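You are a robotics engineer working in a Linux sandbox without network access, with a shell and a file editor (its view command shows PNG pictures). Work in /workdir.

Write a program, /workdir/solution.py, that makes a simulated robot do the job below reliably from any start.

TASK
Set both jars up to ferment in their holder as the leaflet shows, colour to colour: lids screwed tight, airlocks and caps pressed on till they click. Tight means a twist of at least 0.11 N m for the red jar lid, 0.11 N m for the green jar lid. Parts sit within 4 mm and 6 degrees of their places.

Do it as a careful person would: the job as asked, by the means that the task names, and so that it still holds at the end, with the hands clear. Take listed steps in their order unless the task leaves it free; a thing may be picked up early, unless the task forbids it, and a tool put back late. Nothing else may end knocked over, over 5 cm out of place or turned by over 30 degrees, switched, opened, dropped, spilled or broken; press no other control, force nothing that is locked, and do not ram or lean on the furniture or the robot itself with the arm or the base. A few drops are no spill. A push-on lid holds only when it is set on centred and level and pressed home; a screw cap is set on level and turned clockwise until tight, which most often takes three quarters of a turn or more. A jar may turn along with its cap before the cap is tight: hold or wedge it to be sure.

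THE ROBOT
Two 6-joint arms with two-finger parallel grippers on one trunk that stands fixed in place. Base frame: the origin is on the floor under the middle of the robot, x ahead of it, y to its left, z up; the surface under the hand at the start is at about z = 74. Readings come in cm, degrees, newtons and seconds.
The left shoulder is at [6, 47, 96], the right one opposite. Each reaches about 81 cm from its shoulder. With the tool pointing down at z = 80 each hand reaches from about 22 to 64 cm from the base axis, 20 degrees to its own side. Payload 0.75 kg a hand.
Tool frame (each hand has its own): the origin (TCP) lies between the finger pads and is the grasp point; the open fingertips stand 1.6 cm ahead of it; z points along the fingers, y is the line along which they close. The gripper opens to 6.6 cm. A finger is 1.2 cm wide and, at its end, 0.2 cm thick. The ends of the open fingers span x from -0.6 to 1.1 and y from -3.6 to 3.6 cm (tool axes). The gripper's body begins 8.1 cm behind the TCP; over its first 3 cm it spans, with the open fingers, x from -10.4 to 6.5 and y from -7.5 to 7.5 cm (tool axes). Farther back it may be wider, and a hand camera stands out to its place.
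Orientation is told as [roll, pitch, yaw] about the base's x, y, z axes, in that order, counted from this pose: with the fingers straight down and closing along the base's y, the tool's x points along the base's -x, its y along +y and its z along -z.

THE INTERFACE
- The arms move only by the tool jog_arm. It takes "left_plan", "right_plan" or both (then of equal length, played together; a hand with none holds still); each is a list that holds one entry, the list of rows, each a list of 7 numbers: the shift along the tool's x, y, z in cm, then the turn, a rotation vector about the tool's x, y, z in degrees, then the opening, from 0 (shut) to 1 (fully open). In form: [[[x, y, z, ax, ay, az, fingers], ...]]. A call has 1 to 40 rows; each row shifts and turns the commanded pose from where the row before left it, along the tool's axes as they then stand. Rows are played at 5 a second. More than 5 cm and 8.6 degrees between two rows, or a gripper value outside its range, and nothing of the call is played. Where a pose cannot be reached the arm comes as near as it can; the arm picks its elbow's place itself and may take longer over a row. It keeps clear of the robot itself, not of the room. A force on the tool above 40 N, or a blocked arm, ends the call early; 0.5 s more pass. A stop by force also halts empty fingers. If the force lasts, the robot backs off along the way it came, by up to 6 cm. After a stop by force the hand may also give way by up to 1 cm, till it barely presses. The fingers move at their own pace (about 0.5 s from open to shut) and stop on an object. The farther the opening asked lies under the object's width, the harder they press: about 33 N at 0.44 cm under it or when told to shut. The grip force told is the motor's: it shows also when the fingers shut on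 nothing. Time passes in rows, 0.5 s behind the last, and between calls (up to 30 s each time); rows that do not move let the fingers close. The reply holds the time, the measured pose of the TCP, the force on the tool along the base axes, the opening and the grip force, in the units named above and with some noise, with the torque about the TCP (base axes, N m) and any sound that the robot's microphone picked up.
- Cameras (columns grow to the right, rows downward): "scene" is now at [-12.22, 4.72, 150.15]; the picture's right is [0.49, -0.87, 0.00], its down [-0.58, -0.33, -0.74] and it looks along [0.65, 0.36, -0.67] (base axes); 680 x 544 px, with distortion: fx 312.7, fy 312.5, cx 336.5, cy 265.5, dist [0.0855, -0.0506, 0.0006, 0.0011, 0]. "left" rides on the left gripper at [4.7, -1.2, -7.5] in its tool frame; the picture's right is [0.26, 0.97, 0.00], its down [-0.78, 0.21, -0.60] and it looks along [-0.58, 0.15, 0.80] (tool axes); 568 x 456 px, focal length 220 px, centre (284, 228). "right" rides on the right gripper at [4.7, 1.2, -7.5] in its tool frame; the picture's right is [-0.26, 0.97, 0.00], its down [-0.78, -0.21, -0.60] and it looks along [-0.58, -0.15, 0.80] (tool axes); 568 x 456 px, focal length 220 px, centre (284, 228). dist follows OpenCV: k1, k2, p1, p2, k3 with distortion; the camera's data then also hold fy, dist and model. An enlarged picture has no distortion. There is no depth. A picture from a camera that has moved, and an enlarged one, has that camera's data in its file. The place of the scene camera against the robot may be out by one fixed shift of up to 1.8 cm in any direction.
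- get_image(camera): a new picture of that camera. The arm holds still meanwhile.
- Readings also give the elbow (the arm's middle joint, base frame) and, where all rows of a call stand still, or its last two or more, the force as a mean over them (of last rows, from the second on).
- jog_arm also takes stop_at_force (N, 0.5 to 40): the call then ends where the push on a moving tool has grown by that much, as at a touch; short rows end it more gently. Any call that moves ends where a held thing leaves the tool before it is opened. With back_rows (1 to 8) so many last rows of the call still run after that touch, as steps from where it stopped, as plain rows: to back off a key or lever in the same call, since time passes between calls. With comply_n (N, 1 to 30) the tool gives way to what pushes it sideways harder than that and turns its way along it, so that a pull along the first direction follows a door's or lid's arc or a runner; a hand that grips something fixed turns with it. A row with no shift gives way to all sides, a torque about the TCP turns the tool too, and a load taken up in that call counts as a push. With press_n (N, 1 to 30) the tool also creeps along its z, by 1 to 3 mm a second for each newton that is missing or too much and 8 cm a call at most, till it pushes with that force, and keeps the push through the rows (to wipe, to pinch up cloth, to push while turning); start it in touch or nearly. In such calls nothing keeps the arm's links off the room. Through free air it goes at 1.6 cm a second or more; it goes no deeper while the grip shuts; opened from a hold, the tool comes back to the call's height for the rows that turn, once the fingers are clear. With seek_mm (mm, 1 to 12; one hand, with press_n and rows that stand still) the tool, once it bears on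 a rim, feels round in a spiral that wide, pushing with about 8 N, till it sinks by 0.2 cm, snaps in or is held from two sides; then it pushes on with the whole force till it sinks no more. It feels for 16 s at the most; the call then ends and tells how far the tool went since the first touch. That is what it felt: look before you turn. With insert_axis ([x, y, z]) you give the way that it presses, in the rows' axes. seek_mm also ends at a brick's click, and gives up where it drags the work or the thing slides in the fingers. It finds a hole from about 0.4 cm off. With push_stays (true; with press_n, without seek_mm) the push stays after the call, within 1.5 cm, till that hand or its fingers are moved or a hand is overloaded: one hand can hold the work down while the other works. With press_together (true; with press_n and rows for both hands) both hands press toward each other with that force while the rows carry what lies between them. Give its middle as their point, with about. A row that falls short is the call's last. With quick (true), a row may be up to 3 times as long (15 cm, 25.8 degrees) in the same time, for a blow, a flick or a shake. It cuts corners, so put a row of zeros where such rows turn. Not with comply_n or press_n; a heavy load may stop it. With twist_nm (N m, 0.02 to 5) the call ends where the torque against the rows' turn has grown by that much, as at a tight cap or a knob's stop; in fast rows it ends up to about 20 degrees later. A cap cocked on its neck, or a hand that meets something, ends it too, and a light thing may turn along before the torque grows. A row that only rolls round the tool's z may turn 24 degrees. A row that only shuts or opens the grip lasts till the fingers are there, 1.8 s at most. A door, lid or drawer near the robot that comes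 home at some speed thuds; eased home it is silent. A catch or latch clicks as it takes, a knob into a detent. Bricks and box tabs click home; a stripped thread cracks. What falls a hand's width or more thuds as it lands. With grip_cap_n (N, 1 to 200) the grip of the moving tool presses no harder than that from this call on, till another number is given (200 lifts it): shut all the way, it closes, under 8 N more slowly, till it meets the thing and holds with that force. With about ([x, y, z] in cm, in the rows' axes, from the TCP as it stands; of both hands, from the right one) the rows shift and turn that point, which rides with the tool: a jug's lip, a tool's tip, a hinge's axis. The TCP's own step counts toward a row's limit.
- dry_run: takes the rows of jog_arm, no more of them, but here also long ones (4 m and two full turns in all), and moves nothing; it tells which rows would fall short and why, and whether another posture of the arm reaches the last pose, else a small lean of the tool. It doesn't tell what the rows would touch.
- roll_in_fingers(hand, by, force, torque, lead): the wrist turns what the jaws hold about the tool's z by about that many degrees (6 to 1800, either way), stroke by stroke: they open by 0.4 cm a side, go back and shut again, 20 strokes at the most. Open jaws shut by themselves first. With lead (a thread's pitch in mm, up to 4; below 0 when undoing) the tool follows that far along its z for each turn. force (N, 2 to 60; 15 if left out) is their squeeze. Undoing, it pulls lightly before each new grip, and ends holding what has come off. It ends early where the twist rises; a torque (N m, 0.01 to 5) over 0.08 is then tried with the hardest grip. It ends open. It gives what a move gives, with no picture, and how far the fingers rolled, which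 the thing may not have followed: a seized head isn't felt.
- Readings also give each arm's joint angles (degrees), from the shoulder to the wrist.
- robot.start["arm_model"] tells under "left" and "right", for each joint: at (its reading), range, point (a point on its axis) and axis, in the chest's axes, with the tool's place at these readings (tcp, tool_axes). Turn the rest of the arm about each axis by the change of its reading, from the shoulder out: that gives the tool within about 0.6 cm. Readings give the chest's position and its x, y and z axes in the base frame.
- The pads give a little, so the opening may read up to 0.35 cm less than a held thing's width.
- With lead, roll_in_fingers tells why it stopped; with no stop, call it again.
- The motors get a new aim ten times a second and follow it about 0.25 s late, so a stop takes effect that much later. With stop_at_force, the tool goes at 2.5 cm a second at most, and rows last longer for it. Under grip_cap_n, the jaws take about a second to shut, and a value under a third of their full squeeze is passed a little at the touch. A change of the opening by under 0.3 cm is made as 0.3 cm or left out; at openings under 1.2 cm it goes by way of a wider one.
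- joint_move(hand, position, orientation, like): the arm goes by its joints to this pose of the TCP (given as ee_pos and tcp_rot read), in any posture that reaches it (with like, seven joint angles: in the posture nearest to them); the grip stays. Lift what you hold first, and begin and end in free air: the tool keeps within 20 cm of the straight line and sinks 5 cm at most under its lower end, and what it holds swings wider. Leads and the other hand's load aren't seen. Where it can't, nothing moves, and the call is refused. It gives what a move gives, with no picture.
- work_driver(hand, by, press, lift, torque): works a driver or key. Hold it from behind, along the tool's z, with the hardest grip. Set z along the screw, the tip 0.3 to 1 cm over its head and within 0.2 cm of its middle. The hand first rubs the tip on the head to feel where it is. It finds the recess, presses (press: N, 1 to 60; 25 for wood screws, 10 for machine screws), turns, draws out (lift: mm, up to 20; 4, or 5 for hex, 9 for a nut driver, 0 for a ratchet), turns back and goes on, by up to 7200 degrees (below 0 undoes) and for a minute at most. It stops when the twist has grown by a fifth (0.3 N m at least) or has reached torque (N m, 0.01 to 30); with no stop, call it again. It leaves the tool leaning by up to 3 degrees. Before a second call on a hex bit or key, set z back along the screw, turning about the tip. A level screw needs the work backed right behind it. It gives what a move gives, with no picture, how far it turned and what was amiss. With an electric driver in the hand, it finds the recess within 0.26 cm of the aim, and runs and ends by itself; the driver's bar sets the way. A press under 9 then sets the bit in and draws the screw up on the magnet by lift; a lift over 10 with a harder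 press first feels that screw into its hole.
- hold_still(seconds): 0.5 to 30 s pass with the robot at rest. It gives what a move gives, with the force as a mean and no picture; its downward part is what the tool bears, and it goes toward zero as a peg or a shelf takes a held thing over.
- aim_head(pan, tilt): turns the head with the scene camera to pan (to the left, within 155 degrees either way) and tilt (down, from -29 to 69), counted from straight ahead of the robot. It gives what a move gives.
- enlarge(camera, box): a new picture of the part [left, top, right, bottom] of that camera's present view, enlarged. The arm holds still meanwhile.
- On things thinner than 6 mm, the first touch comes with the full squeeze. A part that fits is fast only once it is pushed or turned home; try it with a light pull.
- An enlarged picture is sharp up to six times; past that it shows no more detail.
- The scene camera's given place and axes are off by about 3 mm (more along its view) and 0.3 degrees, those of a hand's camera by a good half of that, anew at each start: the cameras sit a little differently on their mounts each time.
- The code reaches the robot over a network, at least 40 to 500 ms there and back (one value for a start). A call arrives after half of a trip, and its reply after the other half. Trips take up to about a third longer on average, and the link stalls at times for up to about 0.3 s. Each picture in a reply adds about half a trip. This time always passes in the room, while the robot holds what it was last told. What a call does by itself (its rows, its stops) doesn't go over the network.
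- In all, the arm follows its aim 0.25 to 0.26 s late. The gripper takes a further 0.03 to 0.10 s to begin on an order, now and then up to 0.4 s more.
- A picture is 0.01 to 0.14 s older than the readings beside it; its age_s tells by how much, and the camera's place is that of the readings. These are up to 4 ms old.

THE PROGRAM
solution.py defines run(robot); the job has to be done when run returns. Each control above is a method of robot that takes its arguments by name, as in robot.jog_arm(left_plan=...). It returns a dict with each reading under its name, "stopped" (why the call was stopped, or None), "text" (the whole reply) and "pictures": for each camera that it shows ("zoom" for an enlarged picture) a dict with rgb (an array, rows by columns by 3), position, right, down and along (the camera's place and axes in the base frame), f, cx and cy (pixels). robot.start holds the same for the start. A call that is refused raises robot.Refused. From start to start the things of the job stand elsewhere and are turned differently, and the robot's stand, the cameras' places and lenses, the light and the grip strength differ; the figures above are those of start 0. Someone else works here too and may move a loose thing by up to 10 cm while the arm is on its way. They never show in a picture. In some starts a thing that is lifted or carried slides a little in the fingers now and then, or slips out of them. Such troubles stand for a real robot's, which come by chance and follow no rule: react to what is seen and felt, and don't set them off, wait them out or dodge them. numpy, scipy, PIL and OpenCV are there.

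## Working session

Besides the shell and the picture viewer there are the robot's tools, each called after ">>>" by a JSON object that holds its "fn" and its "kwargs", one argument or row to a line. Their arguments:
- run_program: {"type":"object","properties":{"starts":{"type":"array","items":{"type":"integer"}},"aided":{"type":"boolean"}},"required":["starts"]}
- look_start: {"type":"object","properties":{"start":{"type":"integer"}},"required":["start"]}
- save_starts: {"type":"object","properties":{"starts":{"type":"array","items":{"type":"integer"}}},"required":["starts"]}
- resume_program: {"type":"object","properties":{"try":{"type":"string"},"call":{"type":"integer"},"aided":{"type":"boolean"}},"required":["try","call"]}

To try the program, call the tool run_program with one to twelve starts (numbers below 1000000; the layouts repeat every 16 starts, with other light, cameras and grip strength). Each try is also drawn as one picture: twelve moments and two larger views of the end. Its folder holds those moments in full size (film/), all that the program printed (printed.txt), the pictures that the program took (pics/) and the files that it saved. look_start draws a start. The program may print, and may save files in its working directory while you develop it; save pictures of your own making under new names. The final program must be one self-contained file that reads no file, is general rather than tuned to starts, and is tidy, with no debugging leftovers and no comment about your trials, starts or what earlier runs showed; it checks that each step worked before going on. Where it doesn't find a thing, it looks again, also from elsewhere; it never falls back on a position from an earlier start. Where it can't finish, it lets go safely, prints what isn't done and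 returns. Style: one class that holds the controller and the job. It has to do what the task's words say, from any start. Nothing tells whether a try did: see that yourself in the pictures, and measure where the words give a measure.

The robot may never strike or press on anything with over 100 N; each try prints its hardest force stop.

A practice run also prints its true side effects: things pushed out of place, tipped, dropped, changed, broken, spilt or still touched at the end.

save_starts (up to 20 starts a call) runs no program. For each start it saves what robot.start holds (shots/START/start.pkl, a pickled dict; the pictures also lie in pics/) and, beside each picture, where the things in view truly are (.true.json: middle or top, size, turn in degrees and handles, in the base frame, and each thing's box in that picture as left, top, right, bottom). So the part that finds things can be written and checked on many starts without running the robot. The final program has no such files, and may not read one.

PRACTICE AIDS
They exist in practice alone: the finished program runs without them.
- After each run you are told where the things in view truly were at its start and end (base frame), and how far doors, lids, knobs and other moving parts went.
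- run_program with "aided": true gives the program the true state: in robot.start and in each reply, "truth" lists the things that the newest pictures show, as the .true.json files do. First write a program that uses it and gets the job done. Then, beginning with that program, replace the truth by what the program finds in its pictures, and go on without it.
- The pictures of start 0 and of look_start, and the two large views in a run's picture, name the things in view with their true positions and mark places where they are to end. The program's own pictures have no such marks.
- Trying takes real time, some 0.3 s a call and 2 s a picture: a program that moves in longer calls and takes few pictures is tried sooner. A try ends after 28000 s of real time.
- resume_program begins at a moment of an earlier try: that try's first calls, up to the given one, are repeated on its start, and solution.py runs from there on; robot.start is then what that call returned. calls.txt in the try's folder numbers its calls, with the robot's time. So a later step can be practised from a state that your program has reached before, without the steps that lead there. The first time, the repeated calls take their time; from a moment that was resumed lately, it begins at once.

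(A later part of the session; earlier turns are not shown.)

```bash
cd /workdir && cat dev/src/a_geometry.py dev/src/b_vision.py
```

```text
"""Sets two jars up to ferment: jars, weights, lids, airlocks, floats and caps, in that order.

The head camera maps the table. Each arm is calibrated against that map with its hand camera,
which then guides every grasp and every fit. Lengths are in cm, angles in degrees.
"""
from contextlib import suppress
from types import SimpleNamespace as Record

import cv2
import numpy as np
from scipy.optimize import least_squares
from scipy.spatial.transform import Rotation

# ---------------------------------------------------------------- geometry and kinematics

UP = np.array([0.0, 0.0, 1.0])
TABLE = 74.0
TOOL_DOWN = np.diag([-1.0, 1.0, -1.0])
SHOULDER = {"left": np.array([6.0, 47.0, 96.0]), "right": np.array([6.0, -47.0, 96.0])}
UPPER_ARM, FOREARM, HAND = np.hypot(30, 6), 30.0, 20.0
ELBOW_RISE = np.degrees(np.arctan2(30, 6))
JOINT_LOW = np.array([-150, -80, 22, -160, 14, -165])
JOINT_HIGH = np.array([150, 66, 165, 160, 118, 165])


def unit(v):
    return v / np.maximum(np.linalg.norm(v, axis=-1, keepdims=True), 1e-12)


def rotation(*vector):
    return cv2.Rodrigues(np.radians(np.array(vector, float)))[0]


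def rotvec(R):
    return np.degrees(Rotation.from_matrix(R).as_rotvec())


def bearing(v):
    return np.degrees(np.arctan2(v[1], v[0]))


def heading(angle):
    return np.array([np.cos(np.radians(angle)), np.sin(np.radians(angle)), 0.0])


def span(v):
    """Horizontal length."""
    return np.hypot(v[..., 0], v[..., 1])


def swing(a, b):
    """The smallest rotation that takes the unit vector a to b."""
    axis = np.cross(a, b)
    return rotation(*unit(axis) * np.degrees(np.arctan2(np.linalg.norm(axis), a @ b)))


def tool_axes(azimuth, tilt):
    """Fingers down, then raised by tilt towards azimuth; they close along a level line."""
    return rotation(0, 0, azimuth) @ rotation(0, -tilt, 0) @ TOOL_DOWN


def forward(hand, q):
    """Tool place, tool axes and Jacobian (per degree) for the six joint angles."""
    shoulder, waist = SHOULDER[hand], rotation(0, 0, q[0])
    elbow = shoulder + UPPER_ARM * (waist @ rotation(0, q[1] - ELBOW_RISE, 0))[:, 0]
    forearm = waist @ rotation(0, q[1] + q[2] - 90, 0)
    wrist = elbow + FOREARM * forearm[:, 0]
    bent = forearm @ rotation(-q[3], 0, 0) @ rotation(0, q[4], 0)
    R = bent @ rotation(-q[5], 0, 0) @ rotation(0, -90, 0) @ TOOL_DOWN
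    p = wrist + HAND * R[:, 2]
    axes = np.array([UP, waist[:, 1], waist[:, 1], -forearm[:, 0], bent[:, 1], -bent[:, 0]])
    levers = p - np.array([shoulder, shoulder, elbow, wrist, wrist, wrist])
    return p, R, np.vstack([np.radians(np.cross(axes, levers)).T, axes.T])


def inverse(hand, p, R):
    """Joint angles for a tool pose; beyond its reach the arm comes out straight."""
    wrist = p - HAND * R[:, 2] - SHOULDER[hand]
    cosine = (wrist @ wrist - UPPER_ARM ** 2 - FOREARM ** 2) / (2 * UPPER_ARM * FOREARM)
    bend = np.arccos(np.clip(cosine, -1, 1))
    rise = np.degrees(np.arctan2(wrist[2], span(wrist))
                      + np.arctan2(FOREARM * np.sin(bend), UPPER_ARM + FOREARM * np.cos(bend)))
    bend = np.degrees(bend)
    forearm = rotation(0, 0, bearing(wrist)) @ rotation(0, bend - rise, 0)
    M = forearm.T @ R @ TOOL_DOWN @ rotation(0, 90, 0)
    turns = np.degrees([-np.arctan2(M[1, 0], -M[2, 0]), np.arccos(np.clip(M[0, 0], -1, 1)),
                        -np.arctan2(M[0, 1], M[0, 2])])
    return np.r_[bearing(wrist), ELBOW_RISE - rise, bend + 90 - ELBOW_RISE, turns]


def wrist_motion(hand, q):
    """How the wrist's place follows the three big joints (per degree)."""
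    _, R, J = forward(hand, q)
    return J[:3, :3] - np.radians(np.cross(J[3:, :3].T, HAND * R[:, 2])).T


def joint_margin(q):
    return min(np.min(q - JOINT_LOW), np.min(JOINT_HIGH - q))


# ---------------------------------------------------------------- the things and their looks

# Round things stand on their origin, with z as their axis. profile: (radius, height) of the outside;
# rings: sharp circular edges; paint: (radius, height, colour) samples, None being the thing's own colour.
SHAPES = {
    "jar": Record(profile=[(2.95, 0.3), (2.95, 9.0), (2.58, 10.3), (2.58, 11.52)],
                  rings=[(2.58, 11.52), (2.23, 11.52), (2.91, 0.12)],
                  paint=[(1.5, 7.4, None), (1.3, 6.4, None), (2.4, 11.52, "pale")]),
    "weight": Record(profile=[(2.05, 0.14), (2.05, 1.09), (0.68, 1.09), (0.68, 2.0), (0.8, 2.2), (0.8, 2.68),
                              (0.6, 2.89)],
                     rings=[(2.05, 0.14), (2.05, 1.09), (0.68, 1.15), (0.8, 2.68), (0.6, 2.89)],
                     paint=[(1.7, 0.8, "pale"), (0.4, 2.2, "pale")]),
    "lid": Record(profile=[(2.925, 0), (2.925, 1.6), (2.82, 1.74), (1.09, 1.76), (1.09, 2.88)],
                  rings=[(2.925, 0.04), (2.82, 1.74), (1.09, 1.78), (1.09, 2.87), (0.51, 2.88)],
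                  paint=[(2.5, 0.4, None), (2.4, 1.4, None), (0.7, 2.5, "dark")]),
    "airlock": Record(profile=[(0.38, 0), (0.47, 0.2), (0.47, 1.5), (0.89, 1.5), (1.65, 2.24), (1.63, 2.56),
                               (1.63, 6.82)],
                      rings=[(0.38, 0.0), (0.89, 1.5), (1.65, 2.24), (1.63, 2.56), (1.62, 6.82)],
                      paint=[(0.2, 0.6, None), (1.2, 2.8, None), (1.2, 4.4, None), (1.2, 6.2, None)]),
    "float": Record(profile=[(1.0, 0), (1.0, 3.18)], rings=[(1.0, 0.05), (1.0, 3.18)],
                    paint=[(0.4, 1.4, "pale"), (0.6, 3.1, "pale"), (0.3, 3.1, "pale")]),
    "cap": Record(profile=[(2.0, 0.1), (2.0, 1.3)], rings=[(2.0, 0.12), (2.0, 1.3)],
                  paint=[(1.6, 0.4, None), (1.4, 1.2, None)]),
}
# Wooden blocks: half length, half width, height; holes: distance from the middle and radius.
BLOCKS = {"holder": Record(size=(10.5, 5.0, 3.0), pitch=5.5, bore=3.05),
          "rack": Record(size=(6.0, 2.5, 2.0), pitch=3.5, bore=0.55)}
LEAFLET = Record(lean=27.0, height=26.5, depth=19.5)
COLOURS = ["red", "green", "beet", "bean", "pale", "dark", "wood"]
FILLING = {"red": "beet", "green": "bean"}
SLOPES = 8


def make_thing(kind, colour, p, R=np.eye(3)):
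    return Record(kind=kind, colour=colour, p=np.array(p, float), R=R)


def moved(thing, shift, turn=np.eye(3), pivot=0.0):
    return make_thing(thing.kind, thing.colour, turn @ (thing.p - pivot) + pivot + shift, turn @ thing.R)


def placed(thing, p, R):
    """The thing, given in the frame with this origin and these axes."""
    return moved(thing, p, R)


def own_colour(kind, colour):
    return None if kind in ("weight", "float") else colour


def name_of(thing):
    return f"{thing.colour} {thing.kind}" if thing.colour else thing.kind


def height(thing):
    return BLOCKS[thing.kind].size[2] if thing.kind in BLOCKS else SHAPES[thing.kind].profile[-1][1]


def radius(thing):
    return max(r for r, _ in SHAPES[thing.kind].profile)


def point_on(thing, level):
    return thing.p + level * thing.R[:, 2]


def middle(thing):
    return point_on(thing, height(thing) / 2)


def is_lying(thing):
    return abs(thing.R[2, 2]) < 0.7


def circle(r, z, count, x=0.0):
    """Points and tangents."""
    angle = (np.arange(count) + 0.5) * 2 * np.pi / count
    c, s = np.cos(angle), np.sin(angle)
    return np.c_[x + r * c, r * s, np.full(count, z)], np.c_[-s, c, np.zeros(count)]


def segment(a, b, step):
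    """Points and tangents."""
    a, b = np.array(a, float), np.array(b, float)
    count = max(2, int(np.linalg.norm(b - a) / step))
    return a + np.outer((np.arange(count) + 0.5) / count, b - a), np.tile(b - a, (count, 1))


def outline(thing, eye):
    """Points and tangents of the edges of a thing that show from eye."""
    eye = thing.R.T @ (eye - thing.p)
    if thing.kind in BLOCKS:
        block = BLOCKS[thing.kind]
        corners = np.array([(-1, -1, 1), (1, -1, 1), (1, 1, 1), (-1, 1, 1)]) * block.size
        parts = [segment(corners[i - 1], corners[i], 0.4) for i in range(4)]
        parts += [circle(block.bore, block.size[2], int(12 + 16 * block.bore), side * block.pitch) for side in (-1, 1)]
        points, tangents = map(np.vstack, zip(*parts))
    else:
        shape = SHAPES[thing.kind]
        parts = [circle(r, z, int(np.clip(32 * r, 16, 64))) for r, z in shape.rings]
        for (r0, z0), (r1, z1) in zip(shape.profile, shape.profile[1:]):
            cosine = (r0 + (r1 - r0) * (eye[2] - z0) / (z1 - z0)) / span(eye) if z1 - z0 > 0.6 else 1.0
            for side in (-1, 1) if abs(cosine) < 0.97 else ():
                out = heading(bearing(eye) + side * np.degrees(np.arccos(cosine)))
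                parts.append(segment(r0 * out + z0 * UP, r1 * out + z1 * UP, 0.2))
        points, tangents = map(np.vstack, zip(*parts))
        rays = points[:, None] + unit(eye - points)[:, None] * np.geomspace(0.1, 8, 16)[:, None]
        radii, levels = np.array(shape.profile).T
        seen = (span(rays) > np.interp(rays[..., 2], levels, radii, left=0, right=0) - 0.02).all(1)
        points, tangents = points[seen], tangents[seen]
    return points @ thing.R.T + thing.p, tangents @ thing.R.T


def paint(thing):
    """Points of a thing and the colour (index) that a picture should show at each."""
    if thing.kind in BLOCKS:
        block = BLOCKS[thing.kind]
        x, y, z = np.array(block.size) - [0.6, 0.6, 0]
        patches = [(segment((-x, y, z), (x, y, z), 2)[0], "wood"), (segment((0, -y, z), (0, y, z), 1)[0], "wood")]
        for side, colour in ((-1, "red"), (1, "green")):
            if thing.kind == "holder":
                patches.append((segment((2.7 * side, -4, z), (8.3 * side, -4, z), 0.4)[0], colour))
            else:
                patches.append((circle(0.15, z, 6, side * block.pitch)[0], "dark"))
    else:
        own = FILLING[thing.colour] if thing.kind == "jar" else thing.colour
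        patches = [(circle(r, z, int(5 + 5 * r))[0], colour or own) for r, z, colour in SHAPES[thing.kind].paint]
    points = np.vstack([points for points, _ in patches]) @ thing.R.T + thing.p
    return points, np.concatenate([np.full(len(points), COLOURS.index(colour)) for points, colour in patches])


# ---------------------------------------------------------------- pictures

def project(camera, points):
    local = (np.atleast_2d(points) - camera.eye) @ camera.axes.T
    return camera.f * local[:, :2] / np.maximum(local[:, 2:], 0.1) + camera.centre


def back_project(camera, pixels, level):
    rays = np.c_[(np.atleast_2d(pixels) - camera.centre) / camera.f, np.ones(len(pixels))] @ camera.axes
    return camera.eye + rays * (level - camera.eye[2]) / np.minimum(rays[:, 2:], -1e-3)


def pixel_motion(camera, points, pivot):
    """How the points' pixels follow a shift and a turn about pivot (points x 2 x 6)."""
    local = (points - camera.eye) @ camera.axes.T
    depth = np.maximum(local[:, 2, None, None], 0.1)
    shift = camera.f / depth * (camera.axes[:2] - local[:, :2, None] / depth * camera.axes[2])
    return np.concatenate([shift, np.radians(np.cross((points - pivot)[:, None], shift))], axis=2)


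def camera_of(picture):
    return Record(eye=np.array(picture["position"], float), f=float(picture["f"]),
                  axes=np.array([picture["right"], picture["down"], picture["along"]], float),
                  centre=np.array([picture["cx"], picture["cy"]]) - 0.5, size=np.array(picture["rgb"].shape[1::-1]))


def white_balance(rgb):
    """Gains that give the table's wood its usual colour and brightness."""
    hue, saturation, value = cv2.split(cv2.cvtColor(rgb.astype(np.float32), cv2.COLOR_RGB2HSV))
    wood = (hue > 14) & (hue < 45) & (saturation > 0.3) & (value > 50)
    if wood.mean() < 0.05:
        return np.ones(3, np.float32)
    return (np.array([153, 108, 72]) / np.median(rgb[wood], axis=0)).astype(np.float32)


def make_view(camera, rgb, gains):
    """A picture with its cues: one map for each slope of edge and for each colour."""
    view = Record(**vars(camera), rgb=rgb, blurred={})
    view.image = cv2.GaussianBlur(rgb * gains, (0, 0), 1.0)
    view.light = cv2.GaussianBlur(view.image, (0, 0), 6) + 20
    view.hidden = ~cv2.erode(rgb.any(2).astype(np.uint8), np.ones((5, 5))).astype(bool)
    dx, dy = (opponent(cv2.Sobel(view.image, -1, *order) / 4 / view.light) for order in ((1, 0), (0, 1)))
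    xx, yy, xy = (dx * dx).sum(2), (dy * dy).sum(2), (dx * dy).sum(2)
    slope, strength = np.arctan2(2 * xy, xx - yy), np.minimum(np.sqrt(xx + yy) / 0.12, 1)
    cues = [strength * np.clip(4 * np.cos(slope - np.float32(2 * np.pi * k / SLOPES)) - 2.6, 0, 1) for k in range(SLOPES)]
    hue, saturation, value = cv2.split(cv2.cvtColor(view.image, cv2.COLOR_RGB2HSV))
    hue, lit = (hue + 120) % 360 - 120, value > 15
    cues += [lit & (abs(hue) < 12) & (saturation > 0.45), lit & (abs(hue - 120) < 32) & (saturation > 0.25),
             lit & (abs(hue + 9) < 25) & (saturation > 0.15), lit & (abs(hue - 68) < 24) & (saturation > 0.15),
             (saturation < 0.27) & (value > 85), value < np.maximum(62, 0.5 * view.light.max(2)),
             (abs(hue - 30) < 15) & (saturation > 0.25)]
    view.cues = (np.dstack(cues) * 255).astype(np.uint8)
    return view


def opponent(rgb):
    return rgb @ np.array([[1 / 3, 1.5, 0], [1 / 3, -1.5, 1], [1 / 3, 0, -1]], np.float32)


def colour_map(view, colour):
    return view.cues[..., SLOPES + COLOURS.index(colour)] > 0


def silhouette(view, thing, margin):
    points = outline(thing, view.eye)[0]
    return hull_mask(view, np.vstack([points, points - height(thing) * UP]) if thing.kind in BLOCKS else points, margin)


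def hull_mask(view, points, margin):
    hull = cv2.convexHull(np.clip(project(view, points), -5000, 5000).astype(np.int32))
    mask = cv2.fillConvexPoly(np.zeros(view.hidden.shape, np.uint8), hull, 1)
    return cv2.polylines(mask, [hull], True, 1, 2 * margin + 1) > 0


def hide(view, mask):
    """Takes a region out of the evidence."""
    view.hidden = view.hidden | mask
    view.blurred = {}


def sample(view, blur, pixels, channels):
    """Cues (0 to 1) at the pixels; what is hidden or outside the picture counts as doubtful."""
    if blur not in view.blurred:
        cues = np.pad(np.where(view.hidden[..., None], 90, view.cues), ((1, 1), (1, 1), (0, 0)), constant_values=90)
        view.blurred[blur] = cv2.GaussianBlur(cues, (0, 0), blur)
    column, row = np.moveaxis(np.clip(pixels + 1.5, 0, view.size + 1).astype(int), -1, 0)
    return view.blurred[blur][row, column, channels] / 255


def in_frame(camera, points, margin):
    pixels = project(camera, points)
    inside = ((pixels >= margin) & (pixels < camera.size - margin)).all(1)
    return inside & ((points - camera.eye) @ camera.axes[2] > 1)


def shows(view, points):
    seen = in_frame(view, points, 4)
    column, row = project(view, points[seen]).astype(int).T
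    seen[seen] = ~view.hidden[row, column]
    return seen


def edge_model(view, things, pivot):
    """The things' visible edge points, with their pixels, normals and pixel motions."""
    points, tangents = map(np.vstack, zip(*[outline(thing, view.eye) for thing in things]))
    motion = pixel_motion(view, points, pivot)
    normals = unit(np.einsum("nij,nj->ni", motion[..., :3], tangents))[:, ::-1] * [1, -1]
    return points, project(view, points), normals, motion


def template(view, things, most):
    """Points of the things, the cue that each should meet, and its weight."""
    points, _, normals, _ = edge_model(view, things, things[0].p)
    spots, colours = map(np.concatenate, zip(*[paint(thing) for thing in things]))
    slopes = np.round(np.arctan2(normals[:, 1], normals[:, 0]) * SLOPES / np.pi).astype(int) % SLOPES
    edges = np.flatnonzero(in_frame(view, points, -20))
    edges = edges[::len(edges) // most + 1]
    weights = np.r_[np.full(len(edges), 0.6 / max(len(edges), 1)), np.full(len(spots), 0.4 / len(spots))]
    return np.vstack([points[edges], spots]), np.r_[slopes[edges], SLOPES + colours], weights


def search(view, things, freedom, pivot, tries):
    """The shift and turn about pivot, within about twice its freedom, that lays the things best on the cues."""
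    points, channels, weights = template(view, things, 250)
    pixels = project(view, points).astype(np.float32)
    motion = (pixel_motion(view, points, pivot) @ freedom).astype(np.float32)
    random, best, scatter = np.random.default_rng(0), np.zeros(6), np.eye(6)
    for count in (tries, tries // 3, tries // 3, tries // 3, tries // 3):
        guesses = np.vstack([best, random.standard_normal((count, 6)) @ np.linalg.cholesky(scatter).T + best])
        flow = (guesses.astype(np.float32) @ motion.reshape(-1, 6).T).reshape(len(guesses), -1, 2)
        wander = np.median(flow.std(0))
        blur = 6 if wander > 20 else 3 if wander > 7 else 1.5
        scores = sample(view, blur, pixels + flow, channels) @ weights - 0.003 * (guesses ** 2).sum(1)
        elite = guesses[np.argsort(-scores)[:16]]
        best = elite[0]
        scatter = (elite - best).T @ (elite - best) / len(elite) + np.eye(6) / 900
    return freedom @ best


def edge_offsets(view, pixels, normals, reach):
    """Distance along each normal to the likeliest edge nearby, and that edge's strength."""
    steps = np.arange(-2 * reach - 2, 2 * reach + 2.1, 0.5)

    def along(image, aside):
        at = (pixels + aside * normals[:, ::-1] * [1, -1])[:, None] + normals[:, None] * steps[:, None]
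        return cv2.remap(image, at.astype(np.float32), None, cv2.INTER_LINEAR, borderMode=cv2.BORDER_REPLICATE)

    colour = sum(along(view.image, aside) for aside in (-1.5, 0, 1.5)) / 3
    strength = np.linalg.norm(opponent((colour[:, 4:] - colour[:, :-4]) / along(view.light, 0)[:, 2:-2]), axis=2)
    before, here, after = strength[:, :-2], strength[:, 1:-1], strength[:, 2:]
    steps = steps[3:-3]
    merit = ((here >= before) & (here > after)) * np.minimum(here, 0.3) * np.exp(-0.5 * (steps / reach) ** 2)
    pick = np.arange(len(pixels)), merit.argmax(1)
    peak = 0.25 * (before - after)[pick] / np.minimum((before - 2 * here + after)[pick], -1e-6)
    return steps[pick[1]] + np.clip(peak, -0.5, 0.5), np.where(merit[pick] > 0, here[pick], 0)


def fit(view, things, spread, pivot, yaw=0.0, tries=1200):
    """Fits the things, as one body, to the picture's edges.

    spread says how far they may shift along and turn about (at pivot) the base axes turned by yaw. The result
    holds the moved things, that shift and turn, and a quality from 0 to 1: how much of their edges and colours
    the picture confirms.
    """
    freedom = np.kron(np.eye(2), rotation(0, 0, yaw)) * np.maximum(spread, 1e-3)
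    stiffness = np.linalg.inv(freedom @ freedom.T)
    change = search(view, things, freedom, pivot, tries) if tries else np.zeros(6)
    shift, turn = change[:3], rotation(*change[3:])
    result = Record(things=things, shift=shift, turn=turn, quality=0.0, thing=things[0])
    for reach in (5, 4, 3, 2, 2, 1.5):
        points, pixels, normals, motion = edge_model(view, [moved(t, shift, turn, pivot) for t in things], pivot + shift)
        seen = shows(view, points)
        if seen.sum() < 20:
            return result
        slope = np.einsum("ni,nij->nj", normals[seen], motion[seen])
        offset, strength = edge_offsets(view, pixels[seen], normals[seen], reach)
        step = np.zeros(6)
        for _ in range(6):
            weight = np.minimum(strength / 0.1, 1) / (1 + (3 * (offset - slope @ step) / reach) ** 2) / 4
            step = np.linalg.solve(slope.T * weight @ slope + stiffness,
                                   slope.T * weight @ offset - stiffness @ np.r_[shift, rotvec(turn)])
        shift, turn = shift + step[:3], rotation(*step[3:]) @ turn
    things = [moved(t, shift, turn, pivot) for t in things]
    spots, colours = map(np.concatenate, zip(*[paint(thing) for thing in things]))
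    met = (abs(offset - slope @ step) < 1.3) & (strength > 0.03)
    painted = sample(view, 1.5, project(view, spots), SLOPES + colours)[shows(view, spots)]
    quality = 0.6 * met.sum() / (len(met) + 0.15 * (~seen).sum()) + 0.4 * painted.sum() / (len(painted) + 1)
    return Record(things=things, shift=shift, turn=turn, quality=quality, thing=things[0])
```

```bash
cd /workdir && cat dev/src/c_survey.py dev/src/e_calib.py
```

```text
# ---------------------------------------------------------------- the map of the table

TABLE_AREA = (17.0, 90.0, -36.0, 72.0)


def mosaic(tiles):
    """Joins enlarged head pictures into one view that looks straight down, a millimetre to the pixel."""
    near, far, right, left = TABLE_AREA
    eye, size = np.array(tiles[0]["position"], float), np.array([10 * (left - right), 10 * (far - near)], int)
    camera = Record(eye=eye, axes=np.array([[0.0, -1, 0], [-1, 0, 0], [0, 0, -1]]), f=10 * (eye[2] - TABLE),
                    centre=10 * np.array([left - eye[1], far - eye[0]]), size=size)
    ground = back_project(camera, np.indices(size[::-1]).reshape(2, -1).T[:, ::-1], TABLE)
    total, weights = 0.0, 1e-6
    for tile in tiles:
        source = camera_of(tile)
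        pixels = project(source, ground).reshape(size[1], size[0], 2).astype(np.float32)
        weight = np.clip(np.minimum(pixels, source.size - 1 - pixels).min(2, keepdims=True), 0, 40) ** 2
        total = total + cv2.remap(tile["rgb"], pixels, None, cv2.INTER_LINEAR) * weight
        weights = weights + weight
    rgb = np.round(total / weights).astype(np.uint8)
    return make_view(camera, rgb, white_balance(rgb))


def resting(kind, colour, place, yaw=None):
    """A thing on the table at this place: upright, or lying with its axis along yaw."""
    thing = make_thing(kind, colour, [place[0], place[1], TABLE])
    if yaw is None:
        return thing
    thing.R = rotation(0, 0, yaw) @ rotation(0, 90, 0)
    thing.p += radius(thing) * UP - height(thing) / 2 * thing.R[:, 2]
    return thing


def spot(view, kind, colour):
    """Looks all over the mosaic for a thing resting on the table; returns the fit that it confirms best."""
    centre, yaws, turns = np.array([50.0, 15.0, TABLE]), np.arange(0, 360, 6), kind in BLOCKS or kind == "airlock"
    if kind in BLOCKS:
        marks = [("red", (-5.5, -4, 3)), ("green", (5.5, -4, 3))] if kind == "holder" else [("dark", (-3.5, 0, 2))]
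        forms = [(make_thing(kind, None, centre, rotation(0, 0, yaw)), tint, rotation(0, 0, yaw) @ at)
                 for tint, at in marks for yaw in yaws]
    elif kind == "airlock":
        forms = [(resting(kind, colour, centre, yaw), colour, 1.6 * UP) for yaw in yaws[::2]]
    else:
        marks = {"jar": [(0, 0, 7)], "float": [(0, 0, 3.1)]}.get(kind, [(-1.6, 0, 1.3), (1.6, 0, 1.3)])
        tint = FILLING[colour] if kind == "jar" else colour or "pale"
        forms = [(resting(kind, colour, centre), tint, np.array(at)) for at in marks]
    seeds = {tint: 4 * np.argwhere((colour_map(view, tint) & ~view.hidden)[::4, ::4])[:, ::-1] for _, tint, _ in forms}
    guesses = []
    for thing, tint, at in forms:
        shifts = back_project(view, seeds[tint][::len(seeds[tint]) * len(forms) // 120000 + 1], TABLE + at[2]) - at - centre
        points, channels, weights = template(view, [thing], 70)
        flow = (shifts @ pixel_motion(view, points, centre)[..., :3].reshape(-1, 3).T).reshape(len(shifts), len(points), 2)
        cues = sample(view, 3 if turns else 1.5, (project(view, points) + flow).astype(np.float32), channels) * weights
        scores = cues[:, channels < SLOPES].sum(1) * (0.1 + cues[:, channels >= SLOPES].sum(1))
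        guesses += [(scores[i], thing, shifts[i]) for i in np.argsort(-scores)[:600 // len(forms)]]
    shortlist = []
    for _, thing, shift in sorted(guesses, key=lambda guess: -guess[0]):
        guess = moved(thing, shift)
        if len(shortlist) < 7 and all(span(guess.p - t.p) > 1.5 or abs(guess.R - t.R).max() > 0.4 for t in shortlist):
            shortlist.append(guess)
    spread = np.array([0.5, 0.5, 0, 0, 0, 5 * turns])
    return max([fit(view, [guess], spread, middle(guess)) for guess in shortlist] + [Record(quality=0.0)],
               key=lambda result: result.quality)


def find_leaflets(view):
    """The leaning sheets, as the two ends of their foot lines, and the part of the picture that they cover."""
    pale = cv2.morphologyEx(colour_map(view, "pale").astype(np.uint8), cv2.MORPH_CLOSE, np.ones((7, 7)))
    pale = cv2.morphologyEx(pale, cv2.MORPH_OPEN, np.ones((3, 3)))
    pale[:40] = 0
    leaflets, covered = [], np.zeros(pale.shape, np.uint8)
    for contour in cv2.findContours(pale, cv2.RETR_EXTERNAL, cv2.CHAIN_APPROX_NONE)[0]:
        if cv2.contourArea(contour) < 6000 or contour[:, 0, 1].min() > 100:
            continue
        column, row = contour[::2, 0].T
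        rim = back_project(view, contour[::2, 0], TABLE)
        ahead = (np.roll(rim, -4, 0) - np.roll(rim, 4, 0))[:, 1] < -1.2
        ahead &= view.cues[row, column, :SLOPES].max(1) > 240
        if ahead.sum() < 20:
            continue
        votes = []
        for yaw in np.arange(-25, 25, 0.5):
            depth = rim[ahead] @ heading(yaw)
            agree = (abs(depth[:, None] - depth) < 0.2).sum(1)
            votes.append((agree.max(), yaw, depth[agree.argmax()]))
        _, yaw, depth = max(votes)
        on_foot = rim[abs(rim @ heading(yaw) - depth) < 0.4] @ heading(yaw + 90)
        ends = np.array([depth * heading(yaw) + side * heading(yaw + 90) + TABLE * UP
                         for side in (on_foot.min(), on_foot.max())])
        leaflets.append(Record(foot=ends.mean(0), R=rotation(0, 0, yaw), half=np.ptp(on_foot) / 2))
        top = ends + LEAFLET.height * (UP + np.tan(np.radians(LEAFLET.lean)) * heading(yaw))
        cv2.fillConvexPoly(covered, cv2.convexHull(project(view, np.vstack([ends, top])).astype(np.int32)), 1)
    return leaflets, cv2.dilate(covered, np.ones((5, 5))) > 0


def find_clutter(view, things):
    """Columns (x, y, top) of whatever else stands among or beyond the things: not wood, and not accounted for."""
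    odd = ~colour_map(view, "wood") | colour_map(view, "bean") | (view.image.max(2) < 35)
    odd = cv2.morphologyEx((odd & ~view.hidden).astype(np.uint8), cv2.MORPH_OPEN, np.ones((5, 5)))
    odd = np.pad(cv2.dilate(odd, np.ones((9, 9))), 1)
    near, right, _ = np.min([thing.p for thing in things], axis=0)
    cells = np.array([(x, y, TABLE) for x in np.arange(max(near, 26), 80) for y in np.arange(right, TABLE_AREA[3])])
    top, solid = np.zeros(len(cells)), True
    for level in np.arange(0.0, 5.6, 0.5):
        column, row = np.clip(project(view, cells + level * UP) + 1.5, 0, view.size + 1).astype(int).T
        solid = solid & (odd[row, column] > 0)
        top[solid] = level
    return (cells + np.outer(top, UP))[top > 0.9]


def read_table(view, wanted, known):
    """Finds the holder, the wanted (kind, colour) things, the leaflets and other clutter in the mosaic.

    known gives, for the holder as found, the things that already stand in it.
    """
    leaflets, covered = find_leaflets(view)
    table = Record(holder=None, things=[], leaflets=leaflets, clutter=np.zeros((0, 3)))
    hide(view, covered)
    holder = spot(view, "holder", None)
    if holder.quality < 0.5:
        return table
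    level = fit(view, holder.things, [2, 2, 1.5, 0, 0, 3], middle(holder.thing), tries=0).shift
    view.eye = view.eye - level[2] * UP
    table.holder = moved(holder.thing, level * [1, 1, 0])
    table.leaflets = find_leaflets(view)[0]
    for thing in known(table.holder):
        hide(view, silhouette(view, thing, 3))
    order = ["jar", "lid", "airlock", "weight", "cap", "float", "rack"]
    for kind, colour in sorted(wanted + [("rack", None)], key=lambda entry: order.index(entry[0])):
        result = spot(view, kind, colour)
        if result.quality > 0.6:
            table.things.append(result.thing)
            hide(view, silhouette(view, result.thing, 2))
    hide(view, silhouette(view, table.holder, 2))
    table.clutter = find_clutter(view, table.things + [table.holder])
    return table


# ---------------------------------------------------------------- the arms' own errors

# N m for each degree that a joint is held off its command.
STIFFNESS = np.radians([43, 265, 227, 10.4, 37, 10.4])
# How far off the joints' zeros, the arm's stand, and the hand camera's place and aim are likely to be.
ERROR_SIZES = np.array([1, 1, 1, 3, 3, 3] + [1.0] * 3 + [0.18] * 3 + [0.2] * 3)


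def lag(arm, q, way):
    """How far friction leaves the joints from their command when they last went this way (0: at rest)."""
    p, R, _ = forward(arm.name, q)
    wrist, hand = ((p - back * R[:, 2] - SHOULDER[arm.name]) @ heading(q[0]) for back in (HAND, 12))
    load = 0.083 * UPPER_ARM * np.cos(np.radians(ELBOW_RISE - q[1])) + 0.044 * wrist + 0.074 * hand
    rising = np.array([-0.14, 0.085 * load - 0.37, -0.1, -0.08, -0.1, -0.08]) + arm.bias[0]
    falling = np.array([0.14, 0.285 * load + 0.52, 0.78, 0.08, 0.2, 0.08]) + arm.bias[1]
    return (rising + falling) / 2 + way * (rising - falling) / 2


def yielding(arm, q, push):
    """How far the command has to lie beyond q for the tool to push down with this force."""
    return -push * np.degrees(forward(arm.name, q)[2][2]) / 100 / STIFFNESS


def step_between(arm, a, b):
    """The shift and turn, in the tool's axes, from the joints a to b."""
    (p0, R0, _), (p1, R1, _) = forward(arm.name, a), forward(arm.name, b)
    return np.r_[(p1 - p0) @ R0, rotvec(R0.T @ R1)]


def calibration_poses(arm, world, count):
    """Joint angles, as unlike each other as may be, from which the hand camera sees many things."""
    centres, poses = np.array([middle(thing) for thing in world.things]), []
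    for centre in centres:
        for tilt, offset in ((5, 0), (10, -50), (10, 50), (28, -35), (28, 35), (42, 0), (42, -25), (42, 25)):
            R = tool_axes(bearing(centre - SHOULDER[arm.name]) + offset, tilt)
            q = joints_for(arm, centre * [1, 1, 0] + TABLE * UP - R @ [3, 0, 18 / np.cos(np.radians(tilt))], R)
            if joint_margin(q) > 6 and q[2] < 135 and abs(q[3]) < 100 and clearance(arm, world, q, FULL_OPENING) > 4:
                camera = hand_camera(arm, q)
                local = (centres - camera.eye) @ R
                seen = in_frame(camera, centres, 30) & (local[:, 0] > -0.45 * local[:, 2]) & (local[:, 2] < 40)
                poses.append((seen.sum(), q))
    poses = [q for seen, q in sorted(poses, key=lambda pose: -pose[0])[:len(poses) * 2 // 3]]
    chosen = poses[:1]
    while len(chosen) < min(count, len(poses)):
        chosen.append(max(poses, key=lambda q: min(np.linalg.norm((q - c) * [2, 2, 2, 1, 1, 1]) for c in chosen)))
    return chosen[:1] + sorted(chosen[1:], key=lambda q: q[5])


def solve_errors(arm):
    """The errors of the arm that explain best where its camera has seen points of the map."""
    def misfit(scaled):
        trial = Record(**{**vars(arm), "errors": scaled * ERROR_SIZES})
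        return np.concatenate([(project(hand_camera(trial, q), points) - pixels).ravel() / np.sqrt(len(points))
                               for q, points, pixels in arm.sightings] + [scaled / 2])

    return least_squares(misfit, arm.errors / ERROR_SIZES, loss="soft_l1", max_nfev=12).x * ERROR_SIZES


def frame_round(camera, points):
    """The box of the picture, in its own proportions, that holds the points."""
    pixels = np.clip(project(camera, points), 0, camera.size)
    size = camera.size * np.clip((np.ptp(pixels, axis=0) / camera.size).max(), 1 / 6, 1)
    corner = np.clip((pixels.min(0) + pixels.max(0) - size) / 2, 0, camera.size - size)
    return [int(round(value)) for value in (*corner, *(corner + size))]


def surroundings(thing, margin):
    return np.vstack([circle(radius(thing) + margin, z, 12)[0] for z in (-margin, height(thing) + margin)]) @ thing.R.T + thing.p


def foot_at(arm, q):
    p, R = pose_of(arm, q)
    return p + R @ arm.held.p
```

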